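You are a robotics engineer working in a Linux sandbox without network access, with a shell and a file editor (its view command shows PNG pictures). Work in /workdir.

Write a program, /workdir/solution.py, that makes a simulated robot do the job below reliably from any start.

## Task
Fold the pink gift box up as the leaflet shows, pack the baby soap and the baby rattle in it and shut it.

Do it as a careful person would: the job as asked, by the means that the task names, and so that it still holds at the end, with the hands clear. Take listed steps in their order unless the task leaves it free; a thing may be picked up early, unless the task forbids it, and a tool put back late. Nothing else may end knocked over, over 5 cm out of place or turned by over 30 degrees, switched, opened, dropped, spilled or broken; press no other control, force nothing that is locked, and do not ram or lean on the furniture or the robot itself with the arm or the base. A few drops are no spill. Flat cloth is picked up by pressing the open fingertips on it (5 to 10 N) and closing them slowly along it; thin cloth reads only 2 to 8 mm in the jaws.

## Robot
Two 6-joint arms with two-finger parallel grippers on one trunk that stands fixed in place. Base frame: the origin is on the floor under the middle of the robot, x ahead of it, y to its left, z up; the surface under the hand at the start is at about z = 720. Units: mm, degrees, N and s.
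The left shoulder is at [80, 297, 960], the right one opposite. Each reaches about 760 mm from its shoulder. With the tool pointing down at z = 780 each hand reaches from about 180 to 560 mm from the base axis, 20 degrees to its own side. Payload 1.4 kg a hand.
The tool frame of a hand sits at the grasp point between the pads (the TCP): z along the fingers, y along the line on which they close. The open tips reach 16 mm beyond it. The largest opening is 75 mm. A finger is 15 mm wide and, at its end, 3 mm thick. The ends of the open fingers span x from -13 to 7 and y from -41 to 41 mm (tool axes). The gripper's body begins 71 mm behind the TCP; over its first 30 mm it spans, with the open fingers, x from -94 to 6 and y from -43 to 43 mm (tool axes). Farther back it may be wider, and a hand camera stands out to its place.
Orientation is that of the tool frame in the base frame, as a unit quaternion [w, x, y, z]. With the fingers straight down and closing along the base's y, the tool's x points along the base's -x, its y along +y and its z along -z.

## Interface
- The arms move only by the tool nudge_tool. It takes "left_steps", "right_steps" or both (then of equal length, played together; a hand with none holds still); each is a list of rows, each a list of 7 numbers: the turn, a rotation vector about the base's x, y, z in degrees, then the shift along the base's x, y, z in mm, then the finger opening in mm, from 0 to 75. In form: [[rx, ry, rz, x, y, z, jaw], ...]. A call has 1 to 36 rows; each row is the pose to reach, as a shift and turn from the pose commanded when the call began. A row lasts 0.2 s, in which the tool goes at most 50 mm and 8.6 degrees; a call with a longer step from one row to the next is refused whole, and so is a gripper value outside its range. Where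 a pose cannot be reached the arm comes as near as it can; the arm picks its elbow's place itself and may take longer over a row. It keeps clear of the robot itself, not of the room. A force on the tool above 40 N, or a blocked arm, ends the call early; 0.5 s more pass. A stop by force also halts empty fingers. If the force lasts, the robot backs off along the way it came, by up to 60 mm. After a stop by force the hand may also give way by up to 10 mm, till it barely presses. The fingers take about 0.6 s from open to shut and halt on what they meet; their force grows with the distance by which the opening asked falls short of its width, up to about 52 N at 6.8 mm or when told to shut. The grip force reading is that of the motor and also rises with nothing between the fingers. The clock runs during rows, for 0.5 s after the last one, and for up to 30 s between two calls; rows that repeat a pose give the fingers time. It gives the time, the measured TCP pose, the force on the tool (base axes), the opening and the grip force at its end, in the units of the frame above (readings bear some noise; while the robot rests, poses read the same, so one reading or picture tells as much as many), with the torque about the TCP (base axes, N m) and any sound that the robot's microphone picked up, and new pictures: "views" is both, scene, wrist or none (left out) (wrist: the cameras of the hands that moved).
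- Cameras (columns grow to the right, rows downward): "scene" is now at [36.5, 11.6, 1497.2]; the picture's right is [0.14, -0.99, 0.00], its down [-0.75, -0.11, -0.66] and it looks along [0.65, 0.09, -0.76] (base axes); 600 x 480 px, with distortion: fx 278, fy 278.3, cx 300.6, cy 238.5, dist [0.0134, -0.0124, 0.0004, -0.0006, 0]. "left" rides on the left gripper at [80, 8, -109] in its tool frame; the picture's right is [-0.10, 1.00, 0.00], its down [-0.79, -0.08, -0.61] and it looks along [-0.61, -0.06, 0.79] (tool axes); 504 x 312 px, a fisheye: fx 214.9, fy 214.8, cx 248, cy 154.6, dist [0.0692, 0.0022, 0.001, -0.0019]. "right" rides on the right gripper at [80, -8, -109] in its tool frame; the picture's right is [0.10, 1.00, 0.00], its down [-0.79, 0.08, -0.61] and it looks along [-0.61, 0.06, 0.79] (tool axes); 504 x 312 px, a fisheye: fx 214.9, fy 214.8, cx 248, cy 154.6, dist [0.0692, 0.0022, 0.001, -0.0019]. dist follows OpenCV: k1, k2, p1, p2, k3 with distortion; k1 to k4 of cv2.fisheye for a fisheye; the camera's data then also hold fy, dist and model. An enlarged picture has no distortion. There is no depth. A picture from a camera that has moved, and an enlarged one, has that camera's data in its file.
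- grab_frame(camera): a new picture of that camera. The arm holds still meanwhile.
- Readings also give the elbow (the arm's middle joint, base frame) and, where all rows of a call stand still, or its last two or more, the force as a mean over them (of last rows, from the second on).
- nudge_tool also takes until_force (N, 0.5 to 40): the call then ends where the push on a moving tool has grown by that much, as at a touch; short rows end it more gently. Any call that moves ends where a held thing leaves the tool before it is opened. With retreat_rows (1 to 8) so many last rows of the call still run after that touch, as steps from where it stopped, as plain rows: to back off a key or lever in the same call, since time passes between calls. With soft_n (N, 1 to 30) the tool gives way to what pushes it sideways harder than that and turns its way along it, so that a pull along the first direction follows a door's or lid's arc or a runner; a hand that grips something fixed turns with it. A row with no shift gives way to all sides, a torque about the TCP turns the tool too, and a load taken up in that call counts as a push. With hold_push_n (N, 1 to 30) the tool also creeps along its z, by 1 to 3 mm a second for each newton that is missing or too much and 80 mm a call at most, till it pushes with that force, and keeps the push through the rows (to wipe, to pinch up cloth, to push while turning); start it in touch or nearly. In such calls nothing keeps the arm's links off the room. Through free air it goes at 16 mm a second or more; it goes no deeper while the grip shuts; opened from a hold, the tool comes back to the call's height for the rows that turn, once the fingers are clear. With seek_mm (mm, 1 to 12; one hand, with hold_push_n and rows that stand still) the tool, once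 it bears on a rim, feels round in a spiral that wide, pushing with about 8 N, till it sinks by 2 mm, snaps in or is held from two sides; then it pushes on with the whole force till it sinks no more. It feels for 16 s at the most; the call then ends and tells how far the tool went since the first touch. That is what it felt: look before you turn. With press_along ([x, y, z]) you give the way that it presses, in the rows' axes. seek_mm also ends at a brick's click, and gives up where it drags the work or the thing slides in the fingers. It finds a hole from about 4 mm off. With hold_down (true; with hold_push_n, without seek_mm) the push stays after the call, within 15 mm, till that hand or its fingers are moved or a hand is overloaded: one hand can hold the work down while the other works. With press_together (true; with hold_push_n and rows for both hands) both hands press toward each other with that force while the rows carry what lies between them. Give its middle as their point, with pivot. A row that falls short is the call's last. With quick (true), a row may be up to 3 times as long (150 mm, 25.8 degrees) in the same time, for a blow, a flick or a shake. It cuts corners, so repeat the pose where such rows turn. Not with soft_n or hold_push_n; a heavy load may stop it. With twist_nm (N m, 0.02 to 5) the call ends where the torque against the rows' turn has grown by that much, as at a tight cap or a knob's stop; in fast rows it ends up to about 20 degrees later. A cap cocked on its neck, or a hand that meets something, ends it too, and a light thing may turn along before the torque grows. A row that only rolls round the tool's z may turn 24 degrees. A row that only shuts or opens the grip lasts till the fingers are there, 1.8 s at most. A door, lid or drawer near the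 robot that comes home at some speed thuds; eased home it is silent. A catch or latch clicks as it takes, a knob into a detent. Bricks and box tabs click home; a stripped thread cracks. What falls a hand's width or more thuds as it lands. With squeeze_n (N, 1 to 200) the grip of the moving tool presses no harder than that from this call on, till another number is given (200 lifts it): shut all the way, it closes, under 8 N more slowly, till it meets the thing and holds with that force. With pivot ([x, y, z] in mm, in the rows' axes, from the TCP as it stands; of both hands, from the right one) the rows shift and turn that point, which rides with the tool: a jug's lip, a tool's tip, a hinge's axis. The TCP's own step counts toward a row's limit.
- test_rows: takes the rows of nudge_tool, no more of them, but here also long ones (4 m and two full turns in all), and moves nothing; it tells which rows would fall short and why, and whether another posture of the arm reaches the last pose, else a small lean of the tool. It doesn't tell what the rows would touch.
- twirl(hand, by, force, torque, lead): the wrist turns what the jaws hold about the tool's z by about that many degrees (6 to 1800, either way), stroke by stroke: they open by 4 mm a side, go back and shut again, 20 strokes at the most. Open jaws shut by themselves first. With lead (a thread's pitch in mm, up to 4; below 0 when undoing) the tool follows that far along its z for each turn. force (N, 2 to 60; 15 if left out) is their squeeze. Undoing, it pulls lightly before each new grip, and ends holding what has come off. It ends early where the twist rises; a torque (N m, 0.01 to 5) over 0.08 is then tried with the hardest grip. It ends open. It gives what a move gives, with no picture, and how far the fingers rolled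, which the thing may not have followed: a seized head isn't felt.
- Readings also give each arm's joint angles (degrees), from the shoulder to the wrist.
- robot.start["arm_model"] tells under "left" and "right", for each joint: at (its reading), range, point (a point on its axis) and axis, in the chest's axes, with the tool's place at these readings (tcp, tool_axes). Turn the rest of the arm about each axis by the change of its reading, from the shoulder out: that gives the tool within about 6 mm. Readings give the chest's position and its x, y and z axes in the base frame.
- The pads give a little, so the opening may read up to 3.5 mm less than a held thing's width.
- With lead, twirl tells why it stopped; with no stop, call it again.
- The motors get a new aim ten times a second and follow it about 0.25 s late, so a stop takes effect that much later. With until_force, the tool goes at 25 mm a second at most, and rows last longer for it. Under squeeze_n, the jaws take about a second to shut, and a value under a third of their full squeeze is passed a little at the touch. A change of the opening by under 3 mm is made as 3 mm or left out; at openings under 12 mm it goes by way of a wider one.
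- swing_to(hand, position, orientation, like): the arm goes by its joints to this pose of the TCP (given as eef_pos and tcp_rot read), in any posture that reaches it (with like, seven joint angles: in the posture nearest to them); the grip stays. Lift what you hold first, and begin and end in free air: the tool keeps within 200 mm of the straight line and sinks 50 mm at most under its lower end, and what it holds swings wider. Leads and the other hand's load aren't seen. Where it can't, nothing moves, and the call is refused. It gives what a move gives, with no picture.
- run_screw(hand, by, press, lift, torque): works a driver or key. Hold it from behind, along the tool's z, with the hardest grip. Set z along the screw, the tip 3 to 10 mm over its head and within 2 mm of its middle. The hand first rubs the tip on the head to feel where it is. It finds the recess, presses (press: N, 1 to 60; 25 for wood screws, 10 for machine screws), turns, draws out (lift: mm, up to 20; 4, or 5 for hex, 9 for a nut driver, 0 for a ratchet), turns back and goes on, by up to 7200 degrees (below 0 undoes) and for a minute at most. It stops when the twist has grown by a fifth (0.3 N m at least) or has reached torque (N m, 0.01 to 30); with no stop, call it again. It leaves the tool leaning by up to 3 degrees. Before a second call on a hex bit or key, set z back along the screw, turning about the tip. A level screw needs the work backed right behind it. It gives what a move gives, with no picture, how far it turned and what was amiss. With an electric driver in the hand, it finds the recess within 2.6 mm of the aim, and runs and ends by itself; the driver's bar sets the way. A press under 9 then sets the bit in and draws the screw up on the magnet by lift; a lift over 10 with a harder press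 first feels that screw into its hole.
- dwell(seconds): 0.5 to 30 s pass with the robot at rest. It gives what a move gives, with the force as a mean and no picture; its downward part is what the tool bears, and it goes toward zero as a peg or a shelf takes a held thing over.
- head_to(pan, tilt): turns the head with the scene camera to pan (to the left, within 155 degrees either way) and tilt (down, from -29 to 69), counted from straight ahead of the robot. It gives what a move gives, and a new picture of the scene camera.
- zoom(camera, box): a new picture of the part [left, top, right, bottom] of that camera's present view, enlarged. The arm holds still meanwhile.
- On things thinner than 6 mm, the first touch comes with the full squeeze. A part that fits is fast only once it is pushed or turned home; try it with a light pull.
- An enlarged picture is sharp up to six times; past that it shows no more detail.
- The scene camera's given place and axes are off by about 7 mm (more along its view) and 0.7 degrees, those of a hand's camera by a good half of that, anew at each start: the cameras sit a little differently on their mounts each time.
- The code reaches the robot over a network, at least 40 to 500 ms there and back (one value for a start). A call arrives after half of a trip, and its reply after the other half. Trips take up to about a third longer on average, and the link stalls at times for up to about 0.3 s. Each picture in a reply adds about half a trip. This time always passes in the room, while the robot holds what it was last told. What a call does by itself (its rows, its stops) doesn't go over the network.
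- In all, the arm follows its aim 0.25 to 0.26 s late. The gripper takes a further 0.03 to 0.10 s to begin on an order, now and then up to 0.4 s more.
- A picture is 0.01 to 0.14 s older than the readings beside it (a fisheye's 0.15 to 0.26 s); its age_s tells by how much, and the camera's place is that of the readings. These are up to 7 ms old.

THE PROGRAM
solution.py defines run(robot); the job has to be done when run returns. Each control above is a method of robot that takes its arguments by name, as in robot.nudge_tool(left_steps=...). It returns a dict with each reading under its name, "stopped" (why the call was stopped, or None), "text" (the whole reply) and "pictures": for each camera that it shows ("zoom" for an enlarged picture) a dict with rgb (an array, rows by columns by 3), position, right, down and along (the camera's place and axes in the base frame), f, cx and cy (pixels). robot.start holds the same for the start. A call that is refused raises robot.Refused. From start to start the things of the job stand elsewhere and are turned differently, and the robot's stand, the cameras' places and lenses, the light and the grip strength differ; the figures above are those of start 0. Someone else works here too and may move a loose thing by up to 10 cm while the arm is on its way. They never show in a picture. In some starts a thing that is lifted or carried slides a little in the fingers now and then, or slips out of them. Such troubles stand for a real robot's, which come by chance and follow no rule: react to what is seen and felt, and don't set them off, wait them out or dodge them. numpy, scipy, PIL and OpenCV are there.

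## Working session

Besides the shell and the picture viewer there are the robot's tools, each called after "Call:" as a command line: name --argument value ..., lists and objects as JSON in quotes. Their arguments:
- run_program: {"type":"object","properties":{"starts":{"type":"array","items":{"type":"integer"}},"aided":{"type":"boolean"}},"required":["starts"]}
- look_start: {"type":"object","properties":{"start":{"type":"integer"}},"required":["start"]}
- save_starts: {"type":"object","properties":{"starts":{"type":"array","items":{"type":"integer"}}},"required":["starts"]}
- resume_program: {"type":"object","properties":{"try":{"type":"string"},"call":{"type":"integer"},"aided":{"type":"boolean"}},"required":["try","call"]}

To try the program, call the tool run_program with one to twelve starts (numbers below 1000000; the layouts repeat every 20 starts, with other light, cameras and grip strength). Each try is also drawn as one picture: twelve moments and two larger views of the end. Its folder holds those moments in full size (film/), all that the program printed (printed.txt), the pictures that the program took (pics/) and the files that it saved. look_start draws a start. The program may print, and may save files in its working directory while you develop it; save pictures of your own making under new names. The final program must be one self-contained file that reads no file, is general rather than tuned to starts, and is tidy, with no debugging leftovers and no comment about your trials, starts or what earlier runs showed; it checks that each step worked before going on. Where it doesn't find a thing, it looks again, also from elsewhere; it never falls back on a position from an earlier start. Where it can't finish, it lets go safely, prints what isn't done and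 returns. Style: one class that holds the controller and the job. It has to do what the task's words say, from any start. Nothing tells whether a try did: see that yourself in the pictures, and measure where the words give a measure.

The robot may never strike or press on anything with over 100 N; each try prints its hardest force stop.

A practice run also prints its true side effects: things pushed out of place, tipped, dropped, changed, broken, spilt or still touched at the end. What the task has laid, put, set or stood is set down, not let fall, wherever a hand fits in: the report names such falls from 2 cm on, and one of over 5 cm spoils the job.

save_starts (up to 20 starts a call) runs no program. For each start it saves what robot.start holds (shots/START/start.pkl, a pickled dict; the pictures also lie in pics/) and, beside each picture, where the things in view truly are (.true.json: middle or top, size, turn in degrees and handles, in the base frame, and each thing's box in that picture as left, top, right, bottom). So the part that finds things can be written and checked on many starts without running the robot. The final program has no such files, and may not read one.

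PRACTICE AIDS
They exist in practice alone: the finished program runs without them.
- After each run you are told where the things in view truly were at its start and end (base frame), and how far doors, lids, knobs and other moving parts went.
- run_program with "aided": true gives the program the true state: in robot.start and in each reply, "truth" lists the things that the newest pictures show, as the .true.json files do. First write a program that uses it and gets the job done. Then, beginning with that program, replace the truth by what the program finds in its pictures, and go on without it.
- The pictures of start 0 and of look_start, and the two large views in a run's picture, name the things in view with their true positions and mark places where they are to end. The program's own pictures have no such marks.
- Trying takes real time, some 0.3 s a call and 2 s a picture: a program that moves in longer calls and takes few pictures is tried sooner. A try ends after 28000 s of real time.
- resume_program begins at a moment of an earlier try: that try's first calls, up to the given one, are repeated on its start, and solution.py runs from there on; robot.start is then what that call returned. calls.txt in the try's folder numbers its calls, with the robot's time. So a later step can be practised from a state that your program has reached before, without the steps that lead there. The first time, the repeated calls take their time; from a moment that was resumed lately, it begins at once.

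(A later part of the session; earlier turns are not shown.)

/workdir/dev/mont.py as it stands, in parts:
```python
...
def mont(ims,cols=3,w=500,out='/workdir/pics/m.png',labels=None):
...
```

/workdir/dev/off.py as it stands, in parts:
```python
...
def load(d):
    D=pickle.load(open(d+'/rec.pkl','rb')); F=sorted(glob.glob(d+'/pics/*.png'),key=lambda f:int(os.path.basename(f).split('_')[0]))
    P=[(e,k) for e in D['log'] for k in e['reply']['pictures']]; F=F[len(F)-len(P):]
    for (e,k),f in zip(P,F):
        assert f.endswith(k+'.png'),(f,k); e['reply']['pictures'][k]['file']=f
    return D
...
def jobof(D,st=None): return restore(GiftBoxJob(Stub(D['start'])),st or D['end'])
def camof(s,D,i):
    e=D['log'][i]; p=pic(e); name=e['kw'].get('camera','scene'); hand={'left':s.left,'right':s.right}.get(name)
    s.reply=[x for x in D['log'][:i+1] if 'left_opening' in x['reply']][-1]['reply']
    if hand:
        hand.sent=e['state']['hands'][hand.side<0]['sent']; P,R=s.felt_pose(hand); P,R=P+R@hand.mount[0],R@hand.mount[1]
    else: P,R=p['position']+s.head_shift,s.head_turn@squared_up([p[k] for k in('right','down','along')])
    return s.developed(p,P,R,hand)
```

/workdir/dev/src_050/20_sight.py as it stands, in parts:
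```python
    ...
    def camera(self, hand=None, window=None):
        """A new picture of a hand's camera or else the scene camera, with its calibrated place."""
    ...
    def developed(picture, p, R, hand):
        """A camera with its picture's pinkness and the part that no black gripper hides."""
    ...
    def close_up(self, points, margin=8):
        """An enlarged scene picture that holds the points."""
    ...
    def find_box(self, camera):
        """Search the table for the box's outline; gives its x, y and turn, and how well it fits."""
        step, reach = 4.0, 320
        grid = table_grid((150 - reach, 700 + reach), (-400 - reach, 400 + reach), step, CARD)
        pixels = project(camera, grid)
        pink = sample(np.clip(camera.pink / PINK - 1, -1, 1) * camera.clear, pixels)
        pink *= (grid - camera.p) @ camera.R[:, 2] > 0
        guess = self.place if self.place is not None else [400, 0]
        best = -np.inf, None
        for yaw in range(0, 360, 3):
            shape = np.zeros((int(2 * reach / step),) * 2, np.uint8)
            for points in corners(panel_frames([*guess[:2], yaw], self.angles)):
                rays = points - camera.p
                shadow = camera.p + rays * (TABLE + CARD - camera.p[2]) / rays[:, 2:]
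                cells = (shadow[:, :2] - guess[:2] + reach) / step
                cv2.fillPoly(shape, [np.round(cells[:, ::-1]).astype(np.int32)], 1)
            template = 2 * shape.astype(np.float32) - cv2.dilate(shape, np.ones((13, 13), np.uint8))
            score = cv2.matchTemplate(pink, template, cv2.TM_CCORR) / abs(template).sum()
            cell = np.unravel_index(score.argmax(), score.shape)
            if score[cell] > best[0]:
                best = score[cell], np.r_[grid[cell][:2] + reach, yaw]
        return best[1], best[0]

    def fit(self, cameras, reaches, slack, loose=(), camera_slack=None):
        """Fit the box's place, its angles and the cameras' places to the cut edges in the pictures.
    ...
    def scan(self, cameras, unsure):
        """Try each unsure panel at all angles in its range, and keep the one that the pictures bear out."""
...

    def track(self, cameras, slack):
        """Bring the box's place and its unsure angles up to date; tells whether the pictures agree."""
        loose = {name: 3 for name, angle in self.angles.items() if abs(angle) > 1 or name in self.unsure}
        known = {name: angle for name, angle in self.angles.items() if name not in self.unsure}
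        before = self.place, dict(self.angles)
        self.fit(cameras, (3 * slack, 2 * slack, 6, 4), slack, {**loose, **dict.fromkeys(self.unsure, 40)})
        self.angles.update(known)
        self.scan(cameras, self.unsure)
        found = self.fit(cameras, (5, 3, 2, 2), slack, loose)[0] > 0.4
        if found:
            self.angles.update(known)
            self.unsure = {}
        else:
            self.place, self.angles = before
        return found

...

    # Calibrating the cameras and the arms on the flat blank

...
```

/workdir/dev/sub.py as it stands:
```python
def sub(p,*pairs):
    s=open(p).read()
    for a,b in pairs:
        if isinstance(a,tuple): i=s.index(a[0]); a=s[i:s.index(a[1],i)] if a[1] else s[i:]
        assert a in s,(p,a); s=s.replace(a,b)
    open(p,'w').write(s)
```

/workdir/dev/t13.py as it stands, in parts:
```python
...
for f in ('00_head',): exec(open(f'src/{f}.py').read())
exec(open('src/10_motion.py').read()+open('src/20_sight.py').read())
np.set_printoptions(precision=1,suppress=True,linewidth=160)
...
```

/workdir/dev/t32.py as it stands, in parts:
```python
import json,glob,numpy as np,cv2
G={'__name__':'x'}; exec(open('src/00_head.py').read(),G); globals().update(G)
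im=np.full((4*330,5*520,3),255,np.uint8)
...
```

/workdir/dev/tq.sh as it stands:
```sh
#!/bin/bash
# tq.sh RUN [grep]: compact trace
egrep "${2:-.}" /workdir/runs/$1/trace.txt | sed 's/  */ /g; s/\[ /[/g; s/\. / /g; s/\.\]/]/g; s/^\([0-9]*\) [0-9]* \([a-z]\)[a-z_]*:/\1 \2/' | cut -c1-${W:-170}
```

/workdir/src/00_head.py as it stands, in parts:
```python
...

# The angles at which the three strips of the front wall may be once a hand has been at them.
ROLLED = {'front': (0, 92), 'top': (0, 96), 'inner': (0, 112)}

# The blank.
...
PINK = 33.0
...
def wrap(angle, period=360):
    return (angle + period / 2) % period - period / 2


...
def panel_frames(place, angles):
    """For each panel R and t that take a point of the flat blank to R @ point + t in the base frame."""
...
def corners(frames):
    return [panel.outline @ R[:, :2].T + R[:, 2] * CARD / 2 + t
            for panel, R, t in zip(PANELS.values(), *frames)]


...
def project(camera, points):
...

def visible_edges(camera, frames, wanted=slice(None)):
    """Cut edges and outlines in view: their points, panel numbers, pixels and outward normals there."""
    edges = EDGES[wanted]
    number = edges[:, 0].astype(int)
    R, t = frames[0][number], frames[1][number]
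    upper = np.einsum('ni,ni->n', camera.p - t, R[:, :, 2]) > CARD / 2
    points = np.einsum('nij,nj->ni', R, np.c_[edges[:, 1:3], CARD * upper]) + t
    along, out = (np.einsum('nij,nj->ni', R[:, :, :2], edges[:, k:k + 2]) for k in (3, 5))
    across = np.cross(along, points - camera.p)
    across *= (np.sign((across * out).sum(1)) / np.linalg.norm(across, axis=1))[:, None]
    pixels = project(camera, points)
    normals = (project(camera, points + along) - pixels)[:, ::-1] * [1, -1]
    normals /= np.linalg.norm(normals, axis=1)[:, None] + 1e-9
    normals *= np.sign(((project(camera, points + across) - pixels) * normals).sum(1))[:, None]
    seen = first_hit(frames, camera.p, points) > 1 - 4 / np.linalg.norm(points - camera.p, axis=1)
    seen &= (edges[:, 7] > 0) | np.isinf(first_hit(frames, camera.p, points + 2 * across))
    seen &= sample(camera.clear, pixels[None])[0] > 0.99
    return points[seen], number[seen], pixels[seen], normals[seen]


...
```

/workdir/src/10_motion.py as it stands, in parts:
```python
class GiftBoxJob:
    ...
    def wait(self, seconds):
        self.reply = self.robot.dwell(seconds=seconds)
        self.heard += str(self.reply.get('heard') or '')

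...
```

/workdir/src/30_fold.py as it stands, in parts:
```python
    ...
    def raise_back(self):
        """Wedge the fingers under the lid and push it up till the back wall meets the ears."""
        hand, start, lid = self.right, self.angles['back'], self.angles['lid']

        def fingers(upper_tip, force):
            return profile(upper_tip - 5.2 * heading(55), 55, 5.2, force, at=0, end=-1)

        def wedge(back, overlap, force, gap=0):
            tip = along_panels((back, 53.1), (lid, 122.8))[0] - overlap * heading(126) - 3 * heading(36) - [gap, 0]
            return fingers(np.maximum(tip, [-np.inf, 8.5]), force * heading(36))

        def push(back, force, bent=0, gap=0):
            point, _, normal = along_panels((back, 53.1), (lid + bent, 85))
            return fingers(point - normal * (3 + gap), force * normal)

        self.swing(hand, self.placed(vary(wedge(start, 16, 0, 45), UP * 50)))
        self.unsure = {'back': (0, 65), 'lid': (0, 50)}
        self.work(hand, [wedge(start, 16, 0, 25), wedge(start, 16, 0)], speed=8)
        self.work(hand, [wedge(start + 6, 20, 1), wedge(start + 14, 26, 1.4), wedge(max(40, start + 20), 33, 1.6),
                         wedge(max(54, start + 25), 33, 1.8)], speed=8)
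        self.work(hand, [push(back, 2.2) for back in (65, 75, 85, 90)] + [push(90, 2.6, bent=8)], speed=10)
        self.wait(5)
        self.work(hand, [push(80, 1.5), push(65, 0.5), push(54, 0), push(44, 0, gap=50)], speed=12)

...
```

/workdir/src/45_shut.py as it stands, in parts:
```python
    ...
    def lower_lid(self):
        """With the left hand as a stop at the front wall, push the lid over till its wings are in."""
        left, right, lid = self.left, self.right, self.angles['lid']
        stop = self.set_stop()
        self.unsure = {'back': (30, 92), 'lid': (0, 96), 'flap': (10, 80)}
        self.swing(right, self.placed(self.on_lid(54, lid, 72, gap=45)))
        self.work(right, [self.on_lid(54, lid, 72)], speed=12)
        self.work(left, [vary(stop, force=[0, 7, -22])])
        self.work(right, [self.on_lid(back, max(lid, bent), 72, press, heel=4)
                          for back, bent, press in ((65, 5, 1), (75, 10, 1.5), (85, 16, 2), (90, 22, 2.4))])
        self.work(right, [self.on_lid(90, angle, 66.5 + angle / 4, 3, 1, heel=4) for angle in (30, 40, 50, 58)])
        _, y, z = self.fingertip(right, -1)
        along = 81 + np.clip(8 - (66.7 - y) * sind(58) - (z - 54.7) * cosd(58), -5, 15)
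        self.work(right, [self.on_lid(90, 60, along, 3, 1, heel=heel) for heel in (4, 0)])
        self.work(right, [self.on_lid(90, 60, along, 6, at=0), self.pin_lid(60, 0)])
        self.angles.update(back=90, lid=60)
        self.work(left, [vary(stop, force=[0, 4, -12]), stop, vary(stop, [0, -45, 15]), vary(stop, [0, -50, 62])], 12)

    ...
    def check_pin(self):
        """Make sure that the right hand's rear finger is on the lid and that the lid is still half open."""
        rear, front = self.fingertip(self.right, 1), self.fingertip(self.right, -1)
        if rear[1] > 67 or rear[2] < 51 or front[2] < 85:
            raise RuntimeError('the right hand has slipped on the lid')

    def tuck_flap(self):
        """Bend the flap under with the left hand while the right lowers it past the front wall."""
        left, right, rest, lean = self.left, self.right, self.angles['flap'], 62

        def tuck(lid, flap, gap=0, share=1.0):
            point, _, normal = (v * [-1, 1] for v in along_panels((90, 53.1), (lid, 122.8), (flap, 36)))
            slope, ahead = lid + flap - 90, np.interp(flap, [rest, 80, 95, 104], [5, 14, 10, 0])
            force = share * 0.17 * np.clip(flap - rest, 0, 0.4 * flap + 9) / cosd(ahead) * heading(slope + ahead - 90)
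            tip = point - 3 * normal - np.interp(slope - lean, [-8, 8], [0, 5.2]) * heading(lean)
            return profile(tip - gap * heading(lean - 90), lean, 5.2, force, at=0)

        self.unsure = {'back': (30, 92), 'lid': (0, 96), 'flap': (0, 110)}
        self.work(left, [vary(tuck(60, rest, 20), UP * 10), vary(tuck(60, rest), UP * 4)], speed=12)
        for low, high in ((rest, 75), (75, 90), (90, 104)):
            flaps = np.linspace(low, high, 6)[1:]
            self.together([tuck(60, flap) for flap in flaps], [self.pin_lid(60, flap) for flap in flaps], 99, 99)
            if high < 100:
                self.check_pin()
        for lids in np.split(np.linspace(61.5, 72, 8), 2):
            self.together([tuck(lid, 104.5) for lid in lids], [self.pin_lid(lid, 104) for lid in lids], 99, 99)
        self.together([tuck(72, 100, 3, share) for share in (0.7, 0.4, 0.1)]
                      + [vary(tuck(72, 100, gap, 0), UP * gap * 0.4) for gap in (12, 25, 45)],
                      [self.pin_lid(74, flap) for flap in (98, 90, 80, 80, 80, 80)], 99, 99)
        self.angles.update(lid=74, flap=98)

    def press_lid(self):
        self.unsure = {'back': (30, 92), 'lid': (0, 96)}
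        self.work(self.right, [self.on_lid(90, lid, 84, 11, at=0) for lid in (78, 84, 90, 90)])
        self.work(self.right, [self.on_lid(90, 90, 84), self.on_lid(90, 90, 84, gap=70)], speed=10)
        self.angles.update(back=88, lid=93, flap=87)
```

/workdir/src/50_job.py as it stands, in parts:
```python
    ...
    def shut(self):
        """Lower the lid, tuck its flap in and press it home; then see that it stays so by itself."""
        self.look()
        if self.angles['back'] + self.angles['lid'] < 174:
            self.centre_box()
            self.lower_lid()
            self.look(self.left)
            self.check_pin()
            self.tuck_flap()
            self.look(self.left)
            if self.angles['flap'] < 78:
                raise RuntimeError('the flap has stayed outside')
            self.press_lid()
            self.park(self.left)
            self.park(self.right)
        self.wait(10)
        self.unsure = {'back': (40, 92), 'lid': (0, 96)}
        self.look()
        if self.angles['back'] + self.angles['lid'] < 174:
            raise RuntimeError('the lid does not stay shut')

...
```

```bash
cd /workdir; sed -i 's/rear, front = self.fingertip(self.right, 1), self.fingertip(self.right, -1)/rear, front = self.fingertip(self.right, -1), self.fingertip(self.right, 1)/' src/45_shut.py; python3 - <<'EOF'
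import sys,glob; sys.path.insert(0,'/workdir/dev')
from mont import mont; import cv2
f=['runs/055_start17/pics/657_scene.png']
for r in ('050_start1','050_start13','050_start16'):
    g=sorted(glob.glob(f'runs/{r}/pics/*_scene.png'),key=lambda x:int(x.split('/')[-1].split('_')[0])); print(r,g[-5:]); f.append(g[-1])
mont([cv2.imread(x) for x in f],2,600)
EOF
```

```text
050_start1 ['runs/050_start1/pics/008_scene.png', 'runs/050_start1/pics/862_scene.png', 'runs/050_start1/pics/870_scene.png', 'runs/050_start1/pics/878_scene.png', 'runs/050_start1/pics/886_scene.png']
050_start13 ['runs/050_start13/pics/905_scene.png', 'runs/050_start13/pics/913_scene.png', 'runs/050_start13/pics/921_scene.png', 'runs/050_start13/pics/929_scene.png', 'runs/050_start13/pics/937_scene.png']
050_start16 ['runs/050_start16/pics/947_scene.png', 'runs/050_start16/pics/961_scene.png', 'runs/050_start16/pics/972_scene.png', 'runs/050_start16/pics/983_scene.png', 'runs/050_start16/pics/994_scene.png']
```

View /workdir/pics/m.png

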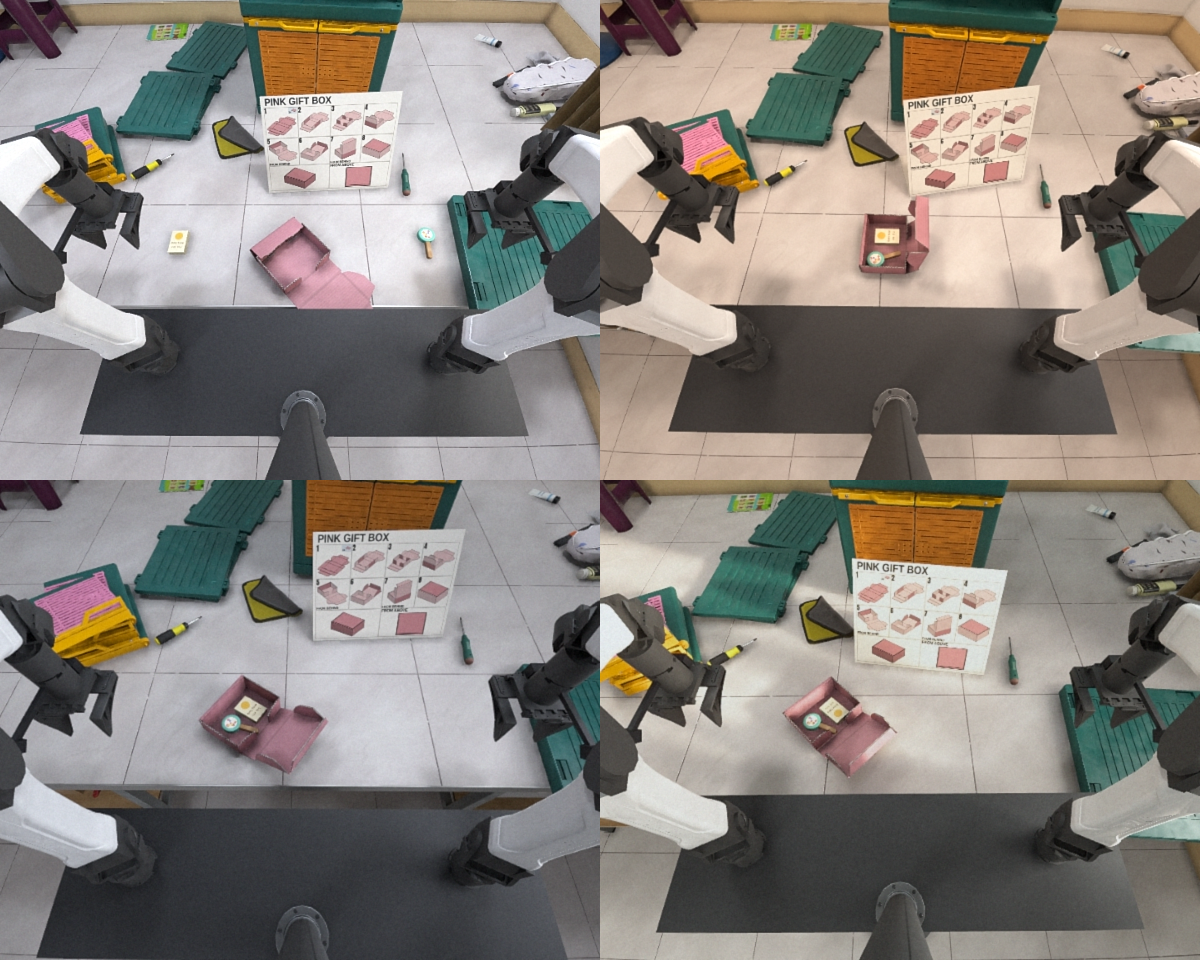

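```bash
cd /workdir; cat > dev/t43.py <<'EOF'
import sys,time; sys.path.insert(0,'/workdir/dev')
from off import *
def looks(D,a,b=10**9):
    return [i for i,e in enumerate(D['log']) if a<=i<b and e['reply']['pictures'] and 'look' in e['where'][-4:] ]
LID={'back':(30,92),'lid':(0,96),'flap':(10,110)}
D=load('runs/050_start1'); L=D['log']
good=L[795]['state']
for i in looks(D,795):
    e=L[i]
    if e['call']!='zoom' or 'track' in e['where']: continue
    if L[i-1]['call']!='dwell': continue
    s=jobof(D,good); c=camof(s,D,i); s.unsure=dict(LID); t=time.time(); ok=s.track([c],4)
    print(i,e['kw'],ok,wrap(s.place-e['true']['place']),{k:(round(s.angles[k]),e['true'][k]) for k in LID},round(time.time()-t,1))
EOF
python3 dev/t43.py; for r in 13 16; do echo $r; W=170 dev/tq.sh 050_start$r "LOOK|TROUBLE|FIND|PLAN" | tail -24; done
```

```text
798 {'camera': 'scene', 'box': [230, 201, 336, 285]} True [0.65 2.11 1.03] {'back': (46, 82.2), 'lid': (37, 33.2), 'flap': (64, 61.5)} 0.1
806 {'camera': 'scene', 'box': [265, 188, 379, 279]} True [0.85 4.86 1.14] {'back': (93, 48.6), 'lid': (85, 33.2), 'flap': (92, 61.5)} 0.1
814 {'camera': 'scene', 'box': [259, 190, 375, 283]} True [0.81 4.57 1.09] {'back': (94, 48.6), 'lid': (85, 33.2), 'flap': (110, 61.5)} 0.1
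822 {'camera': 'scene', 'box': [255, 195, 367, 284]} True [0.82 4.79 1.08] {'back': (94, 48.6), 'lid': (85, 33.2), 'flap': (108, 61.5)} 0.1
13
784 FIND locate:1231 baby rattle scene True [623 -390 109] err [3.7 2 -5 ] true [644 -381 729 114 0]
784 PLAN baby rattle None
785 PLAN baby rattle (52, array([0 , 6 , 19.6]), array([-17.3, -17.3, -88.8]), array([370., -391., 90]), array([0., 0., 32]))
789 FIND pick_up:1307 baby rattle right True [622 -391 114] err [2.7 1 0 ] true [644 -381 729 114 0]
807 LOOK pack:1539 [1] err [1.9 0.2 0.7] top=82(77) inner=98(102) 
808 FIND locate:1231 baby soap scene True [406.7 55.1 2 ] err [2.3 0.6 0 ] true [405 37 732 2 0]
809 FIND locate:1231 baby rattle scene True [370 -386 86] err [4 1.1 -2 ] true [393 -388 729 88 0]
809 PLAN baby rattle (52, array([-2.1, -1.4, 23.3]), array([8.3, -4.3, -54.9]), array([337.7, 61.7, 380.7]), array([0 , 0 , 186.5]))
813 FIND pick_up:1307 baby rattle right True [368 -386 87] err [2 1.1 -1 ] true [393 -388 729 88 0]
831 LOOK pack:1539 [1] err [1.9 0.2 0.7] top=82(77) inner=98(102) 
832 FIND locate:1231 baby soap scene True [407.7 54.1 1 ] err [3.3 -0.4 -1 ] true [405 37 732 2 0]
833 FIND locate:1231 baby rattle scene True [342.7 51.7 19 ] err [2 0 1] true [349 26 732 18 0]
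833 PLAN baby rattle (52, array([-2.1, -1.4, 23.3]), array([8.3, -4.3, -54.9]), array([337.7, 61.7, 380.7]), array([0 , 0 , 77.5]))
837 FIND pick_up:1307 baby rattle right False [342.7 51.7 19 ] err true [410 168 732 -17 0]
842 LOOK pack:1539 [0, 0] err [3 7 -2] top=82(77) inner=98(102) back=41(30) lid=5(-1) 
842 TROUBLE RuntimeError('the box is not to be seen as it should be') ['pack:1539', 'looked:1674', 'look:761']
850 LOOK pack:1539 [0, 0] err [3 -145 -71] top=82(77) inner=98(102) back=41(30) lid=5(-1) 
850 TROUBLE RuntimeError('the box is not to be seen as it should be') ['pack:1539', 'looked:1674', 'look:761']
858 LOOK pack:1539 [0, 0] err [-1 -141 -80] top=82(77) inner=98(102) back=41(30) lid=5(-1) 
858 TROUBLE RuntimeError('the box is not to be seen as it should be') ['pack:1539', 'looked:1674', 'look:761']
866 LOOK pack:1539 [0, 0] err [3 -141 -77] top=82(77) inner=98(102) back=41(30) lid=5(-1) 
866 TROUBLE RuntimeError('the box is not to be seen as it should be') ['pack:1539', 'looked:1674', 'look:761']
874 LOOK pack:1539 [0, 0] err [3 -145 -80] top=82(77) inner=98(102) back=41(30) lid=5(-1) 
874 TROUBLE RuntimeError('the box is not to be seen as it should be') ['pack:1539', 'looked:1674', 'look:761']
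16
898 LOOK pack:1539 [0, 1] err [-3.8 -1.3 0.6] back=41(32) lid=5(-1) flap=64(79) 
899 FIND locate:1231 baby soap scene True [425 180 140] err [-1.5 0.2 1 ] true [438 193 732 139 0]
900 FIND locate:1231 baby rattle scene True [400 254 -23] err [-2 -0.7 1 ] true [391 230 732 -24 0]
900 PLAN baby rattle None
901 PLAN baby rattle None
901 TROUBLE RuntimeError('the baby rattle is out of reach') ['pack:1545', 'carry:1343']
909 LOOK pack:1539 [0, 1] err [-3.7 -1.2 0.6] back=41(32) lid=5(-1) flap=64(79) 
910 FIND locate:1231 baby soap scene True [425 180 140] err [-1.5 0.2 1 ] true [438 193 732 139 0]
911 FIND locate:1231 baby rattle scene True [399 254 -23] err [-3 -0.7 1 ] true [391 230 732 -24 0]
911 PLAN baby rattle None
912 PLAN baby rattle None
912 TROUBLE RuntimeError('the baby rattle is out of reach') ['pack:1545', 'carry:1343']
920 LOOK pack:1539 [0, 1] err [-3.8 -1.3 0.6] back=41(32) lid=5(-1) flap=64(79) 
921 FIND locate:1231 baby soap scene True [425 180 140] err [-1.5 0.2 1 ] true [438 193 732 139 0]
922 FIND locate:1231 baby rattle scene True [400 254 -23] err [-2 -0.7 1 ] true [391 230 732 -24 0]
922 PLAN baby rattle None
923 PLAN baby rattle None
923 TROUBLE RuntimeError('the baby rattle is out of reach') ['pack:1545', 'carry:1343']
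931 LOOK pack:1539 [0, 1] err [-3.7 -1.2 0.6] back=41(32) lid=5(-1) flap=64(79) 
932 FIND locate:1231 baby soap scene True [425 180 140] err [-1.5 0.2 1 ] true [438 193 732 139 0]
933 FIND locate:1231 baby rattle scene True [399 254 -23] err [-3 -0.7 1 ] true [391 230 732 -24 0]
933 PLAN baby rattle None
934 PLAN baby rattle None
934 TROUBLE RuntimeError('the baby rattle is out of reach') ['pack:1545', 'carry:1343']
```

```bash
cd /workdir; cat > dev/ed1.py <<'EOF'
import sys; sys.path.insert(0,'/workdir/dev')
from sub import sub
sub('src/00_head.py',("""# The angles at which the three strips of the front wall may be once a hand has been at them.
ROLLED = {'front': (0, 92), 'top': (0, 96), 'inner': (0, 112)}
""","""# The angles at which the panels of the front wall and of the lid may be once a hand has been at them.
ROLLED = {'front': (0, 92), 'top': (0, 96), 'inner': (0, 112)}
RAISED = {'back': (0, 92), 'lid': (-4, 96)}
"""),("def visible_edges(",'''def pink_covered(camera, frames):
    """How many more pink pixels than others lie within the box's silhouette."""
    shape = np.zeros(camera.pink.shape, np.uint8)
    for points in corners(frames):
        cv2.fillPoly(shape, [np.round(4 * project(camera, points)).astype(np.int32)], 1, shift=2)
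    covered = shape > 0
    return np.clip(camera.pink[covered] / PINK * 1.5 - 1, -1, 1) @ camera.clear[covered]


def visible_edges('''))
sub('src/20_sight.py',(("    def track(self, cameras, slack):","    # Calibrating the cameras"),'''    def rough_angles(self):
        """The unsure angles' ranges, narrowed by the box's silhouette if a whole chain of panels is unsure."""
        chain = [name for name in ('front', 'inner', 'back', 'lid') if name in self.unsure][-2:]
        if len(chain) < 2:
            return self.unsure
        view, ranges = self.camera(), dict(self.unsure)

        def covered(angles):
            return pink_covered(view, panel_frames(self.place, {**self.angles, **dict(zip(chain, angles))}))

        for name, angle in zip(chain, max(product(*(np.linspace(*ranges[name], 24) for name in chain)), key=covered)):
            self.angles[name], ranges[name] = angle, np.clip([angle - 8, angle + 8], *ranges[name])
        return ranges

    def track(self, cameras, unsure, slack):
        """Bring the box's place and its unsure angles up to date; tells whether the pictures agree."""
        loose = {name: 3 for name, angle in self.angles.items() if abs(angle) > 1 or name in unsure}
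        known = {name: angle for name, angle in self.angles.items() if name not in unsure}
        self.fit(cameras, (3 * slack, 2 * slack, 6, 4), slack, {**loose, **dict.fromkeys(unsure, 40)})
        self.angles.update(known)
        self.scan(cameras, unsure)
        share, _ = self.fit(cameras, (5, 3, 2, 2), slack, loose)
        self.angles.update(known)
        return share > 0.4

    def box_close_up(self, margin=8):
        return self.close_up(np.vstack(corners(panel_frames(self.place, self.angles))), margin)

    def look(self, hand=None, slack=4):
        """Measure the box anew, with the panels for which `self.unsure` gives a range of angles."""
        self.wait(0.5)
        if not hand and self.angles['back'] > 5:
            self.unsure = {**self.unsure, **RAISED}
        place, angles = self.place, self.angles
        for searches in range(3):
            self.angles = dict(angles)
            for _ in range(searches):
                self.place, _ = self.find_box(self.camera())
                self.rough_angles()
            unsure = self.unsure if hand else self.rough_angles()
            cameras = [self.box_close_up(8 + 6 * searches)] + ([self.camera(hand)] if hand and not searches else [])
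            if self.track(cameras, unsure, slack + 2 * searches):
                self.unsure = {}
                return
            self.place, self.angles = place, angles
        raise RuntimeError('the box is not to be seen as it should be')

'''),("""            score = cv2.matchTemplate(pink, template, cv2.TM_CCORR) / abs(template).sum()
""","""            score = cv2.matchTemplate(pink, template, cv2.TM_CCORR) / abs(template).sum()
            score -= 0 if self.place is None else abs(wrap(yaw - self.place[2])) / 1000
"""))
sub('src/45_shut.py',("        self.unsure = {'back': (30, 92), 'lid': (0, 96), 'flap': (10, 80)}\n","        self.unsure = {'flap': (10, 80)}\n"),
 ("self.unsure = {'back': (30, 92), 'lid': (0, 96), 'flap': (0, 110)}","self.unsure = {'flap': (0, 110)}"),
 ("        self.unsure = {'back': (30, 92), 'lid': (0, 96)}\n",""))
sub('src/50_job.py',("        self.unsure = {'back': (40, 92), 'lid': (0, 96)}\n",""))
sub('src/30_fold.py',("self.unsure = {'back': (0, 65), 'lid': (0, 50)}","self.unsure = RAISED"))
EOF
python3 dev/ed1.py; cat > dev/t43.py <<'EOF'
# replay hand-less looks on recorded pictures (zoom doubles as the view when no scene picture is near)
import sys,time; sys.path.insert(0,'/workdir/dev')
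from off import *
from multiprocessing import Pool
def one(a):
    run,lo,good=a; D=load('runs/'+run); L=D['log']; out=[]
    for i,e in enumerate(L):
        if i<lo or e['call']!='zoom' or L[i-1]['call']!='dwell' or 'look' not in e['where'] or L[i+1]['kw'].get('camera') in('left','right'): continue
        st=L[good or i]['state']
        if st['angles']['back']<=5 and 'front' not in st['unsure'] and 'back' not in st['unsure']: continue
        s=jobof(D,st); z=camof(s,D,i); sc=camof(s,D,i+1) if L[i+1]['call']=='grab_frame' else None
        s.wait=lambda t:0; s.camera=lambda *a,**k:sc or z
        def cu(m=8):
            if sc is None: return z
            k=3; p=dict(sc.lens); p['rgb']=cv2.resize(p['rgb'],None,fx=k,fy=k,interpolation=cv2.INTER_CUBIC)
            p.update(f=p['f']*k,fy=p['fy']*k,cx=p['cx']*k+1,cy=p['cy']*k+1); return s.developed(p,sc.p,sc.R,None)
        s.box_close_up=cu; t=time.time()
        try: s.look(); ok=1
        except RuntimeError: ok=0
        T=e['true']; out.append(f"{run} {i} {'S' if sc else 'z'} ok={ok} {wrap(s.place-T['place']).round()} "+' '.join(f'{k}={s.angles[k]:.0f}({T[k]:.0f})' for k in('front','top','inner','back','lid','flap'))+f' {time.time()-t:.1f}s')
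    return out
if __name__=='__main__':
    import os
    A=[('050_start1',0,0),('050_start1',795,795),('050_start13',0,0),('050_start13',836,836),('050_start16',0,0),('050_start11',0,0),('050_start14',0,0),('050_start17',0,0),('050_start19',0,0),('055_start17',0,0),('049_start4',0,0),('049_start9',0,0),('049_start13',0,0),('049_start19',0,0)]
    for o in Pool(4).map(one,A): print('\n'.join(o[:int(sys.argv[1])])); print()
EOF
nproc; OMP_NUM_THREADS=1 python3 dev/t43.py 9
```

```text
2multiprocessing.pool.RemoteTraceback: 
"""
Traceback (most recent call last):
  File "/workdir/dev/t43.py", line 11, in one
    s=jobof(D,st); z=camof(s,D,i); sc=camof(s,D,i+1) if L[i+1]['call']=='grab_frame' else None
  File "/workdir/dev/off.py", line 29, in jobof
    def jobof(D,st=None): return restore(GiftBoxJob(Stub(D['start'])),st or D['end'])
                                                         ~^^^^^^^^^
KeyError: 'start'
"""

The above exception was the direct cause of the following exception:

Traceback (most recent call last):
  File "/workdir/dev/t43.py", line 25, in <module>
    for o in Pool(4).map(one,A): print('\n'.join(o[:int(sys.argv[1])])); print()
             ~~~~~~~~~~~^^^^^^^
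KeyError: 'start'
```

```bash
cd /workdir; python3 - <<'EOF'
import pickle,glob
for f in sorted(glob.glob('runs/049*/rec.pkl')+glob.glob('runs/050*/rec.pkl')+glob.glob('runs/055*/rec.pkl')):
    D=pickle.load(open(f,'rb')); print(f,list(D), len(D['log']))
EOF
tail -c 900 dev/res.py; cat dev/mkres2.py
```

```text
runs/049_start13/rec.pkl ['log', 'start', 'end', 'views'] 798
runs/049_start19/rec.pkl ['log', 'start', 'end', 'views'] 994
runs/049_start4/rec.pkl ['log', 'start', 'end', 'views'] 921
runs/049_start9/rec.pkl ['log', 'start', 'end', 'views'] 870
runs/050_start1/rec.pkl ['log', 'start', 'end', 'views'] 829
runs/050_start11/rec.pkl ['log', 'start', 'end', 'views'] 694
runs/050_start13/rec.pkl ['log', 'start', 'end', 'views'] 878
runs/050_start14/rec.pkl ['log', 'start', 'end', 'views'] 656
runs/050_start16/rec.pkl ['log', 'start', 'end', 'views'] 938
runs/050_start17/rec.pkl ['log', 'start', 'end', 'views'] 859
runs/050_start19/rec.pkl ['log', 'start', 'end', 'views'] 651
runs/050_start6/rec.pkl ['log', 'start', 'end', 'views'] 235
runs/055_start17/rec.pkl ['log', 'n0', 'end'] 67
les']+d['reply']['right_joint angles'],robot.start['left_joint angles']+robot.start['right_joint angles']))+abs(d['reply']['time_s']-robot.start['time_s'])/10); st=d['state']
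    r=Rec(robot); r.true={**d['true'],**r.true}; r.n=d['n']; s=Dev.__new__(Dev); r.job=s
    s.robot=r; s.reply={**d['reply'],**robot.start}
    s.left,s.right=s.hands=tuple(SimpleNamespace(**h,views=[]) for h in st.pop('hands'))
    s.overview=SimpleNamespace(**st.pop('overview'),pink=np.zeros((480,600))); s.things=[SimpleNamespace(**{**t,'outline':rim(np.array(mirrored(t['outline']),float))},hand=h,place=p) for t,h,p in zip((SOAP,RATTLE),s.hands,st.pop('places'))]; vars(s).update(st)
    try: job(s,r)
    except Exception as e: print('FAIL',r.n,repr(e),[f'{x.name}:{x.lineno}' for x in traceback.extract_tb(e.__traceback__)][1:])
    finally: pickle.dump(dict(log=r.log,n0=d['n'],end=s.state()),open('rec.pkl','wb'))
"""python3 dev/mkres2.py RUNDIR:CALL ... -> dev/res.py (states after those calls, picked by the robot's time)"""
import sys,pickle,base64,zlib
out={}
for a in sys.argv[1:]:
    run,call=a.split(':'); d=pickle.load(open(f'runs/{run}/rec.pkl','rb')); n=int(call)-d.get('n0',0); log=d['log']
    st=dict(log[n]['state'] if n<len(log) else d['end']); st['hands']=log[n-1]['state']['hands']
    reply=[l['reply'] for l in log[:n] if 'left_opening' in l['reply']][-1]
    print(a,log[n-1]['call'],log[n-1]['where'][-6:],log[n-1]['reply'].get('stopped'),reply['time_s'])
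    out[reply['time_s']]=dict(state=st,true=log[n-1]['true'],n=int(call),reply=reply)
blob=base64.b64encode(zlib.compress(pickle.dumps(out))).decode()
open('dev/res.py','w').write(f'''
RES={blob!r}
def run(robot):
    import base64,zlib
    d=pickle.loads(zlib.decompress(base64.b64decode(RES)))
    d=min(d.values(),key=lambda d:norm(np.subtract(d['reply']['left_joint angles']+d['reply']['right_joint angles'],robot.start['left_joint angles']+robot.start['right_joint angles']))+abs(d['reply']['time_s']-robot.start['time_s'])/10); st=d['state']
    r=Rec(robot); r.true={{**d['true'],**r.true}}; r.n=d['n']; s=Dev.__new__(Dev); r.job=s
    s.robot=r; s.reply={{**d['reply'],**robot.start}}
    s.left,s.right=s.hands=tuple(SimpleNamespace(**h,views=[]) for h in st.pop('hands'))
    s.overview=SimpleNamespace(**st.pop('overview'),pink=np.zeros((480,600))); s.things=[SimpleNamespace(**{{**t,'outline':rim(np.array(mirrored(t['outline']),float))}},hand=h,place=p) for t,h,p in zip((SOAP,RATTLE),s.hands,st.pop('places'))]; vars(s).update(st)
    try: job(s,r)
    except Exception as e: print('FAIL',r.n,repr(e),[f'{{x.name}}:{{x.lineno}}' for x in traceback.extract_tb(e.__traceback__)][1:])
    finally: pickle.dump(dict(log=r.log,n0=d['n'],end=s.state()),open('rec.pkl','wb'))
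''')
```

```bash
cd /workdir; python3 - <<'EOF'
import sys; sys.path.insert(0,'/workdir/dev')
from sub import sub
sub('dev/off.py',("    P=[(e,k) for e in D['log']","    if 'start' not in D: D['start']=pickle.load(open(sorted(glob.glob('/workdir/runs/05[0]_start'+d.split('start')[1]+'/rec.pkl'))[0],'rb'))['start']\n    P=[(e,k) for e in D['log']"))
sub('dev/t43.py',("Pool(4)","Pool(2)"))
EOF
OMP_NUM_THREADS=1 python3 dev/t43.py 8
```

```text
multiprocessing.pool.RemoteTraceback: 
"""
Traceback (most recent call last):
  File "/workdir/dev/t43.py", line 11, in one
    s=jobof(D,st); z=camof(s,D,i); sc=camof(s,D,i+1) if L[i+1]['call']=='grab_frame' else None
                     ~~~~~^^^^^^^
  File "/workdir/dev/off.py", line 32, in camof
    e=D['log'][i]; p=pic(e); name=e['kw'].get('camera','scene'); hand={'left':s.left,'right':s.right}.get(name)
                     ~~~^^^
  File "/workdir/dev/off.py", line 16, in pic
    p=dict(list(e['reply']['pictures'].values())[0]); p['rgb']=cv2.imread(p['file'])[...,::-1].copy(); return p
                                                                          ~^^^^^^^^
KeyError: 'file'
"""

The above exception was the direct cause of the following exception:

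Traceback (most recent call last):
  File "/workdir/dev/t43.py", line 25, in <module>
    for o in Pool(2).map(one,A): print('\n'.join(o[:int(sys.argv[1])])); print()
             ~~~~~~~~~~~^^^^^^^
KeyError: 'file'
```

```bash
cd /workdir; for r in 049_start4 049_start13 050_start1 055_start17; do ls runs/$r/pics/*.png | wc -l; done; sed -i "s/        st=L\[good or i\]\['state'\]/        if 'file' not in list(e['reply']['pictures'].values())[0]: continue\n        st=L[good or i]['state']/" dev/t43.py; OMP_NUM_THREADS=1 python3 dev/t43.py 8 2>&1 | tail -110
```

```text
0
0
231
7
multiprocessing.pool.RemoteTraceback: 
"""
Traceback (most recent call last):
  File "/workdir/dev/t43.py", line 8, in one
    if i<lo or e['call']!='zoom' or L[i-1]['call']!='dwell' or 'look' not in e['where'] or L[i+1]['kw'].get('camera') in('left','right'): continue
                                                                                           ~^^^^^
IndexError: list index out of range
"""

The above exception was the direct cause of the following exception:

Traceback (most recent call last):
  File "/workdir/dev/t43.py", line 26, in <module>
    for o in Pool(2).map(one,A): print('\n'.join(o[:int(sys.argv[1])])); print()
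             ~~~~~~~~~~~^^^^^^^
IndexError: list index out of rangels: cannot access 'runs/049_start4/pics/*.png': No such file or directory
ls: cannot access 'runs/049_start13/pics/*.png': No such file or directory
```

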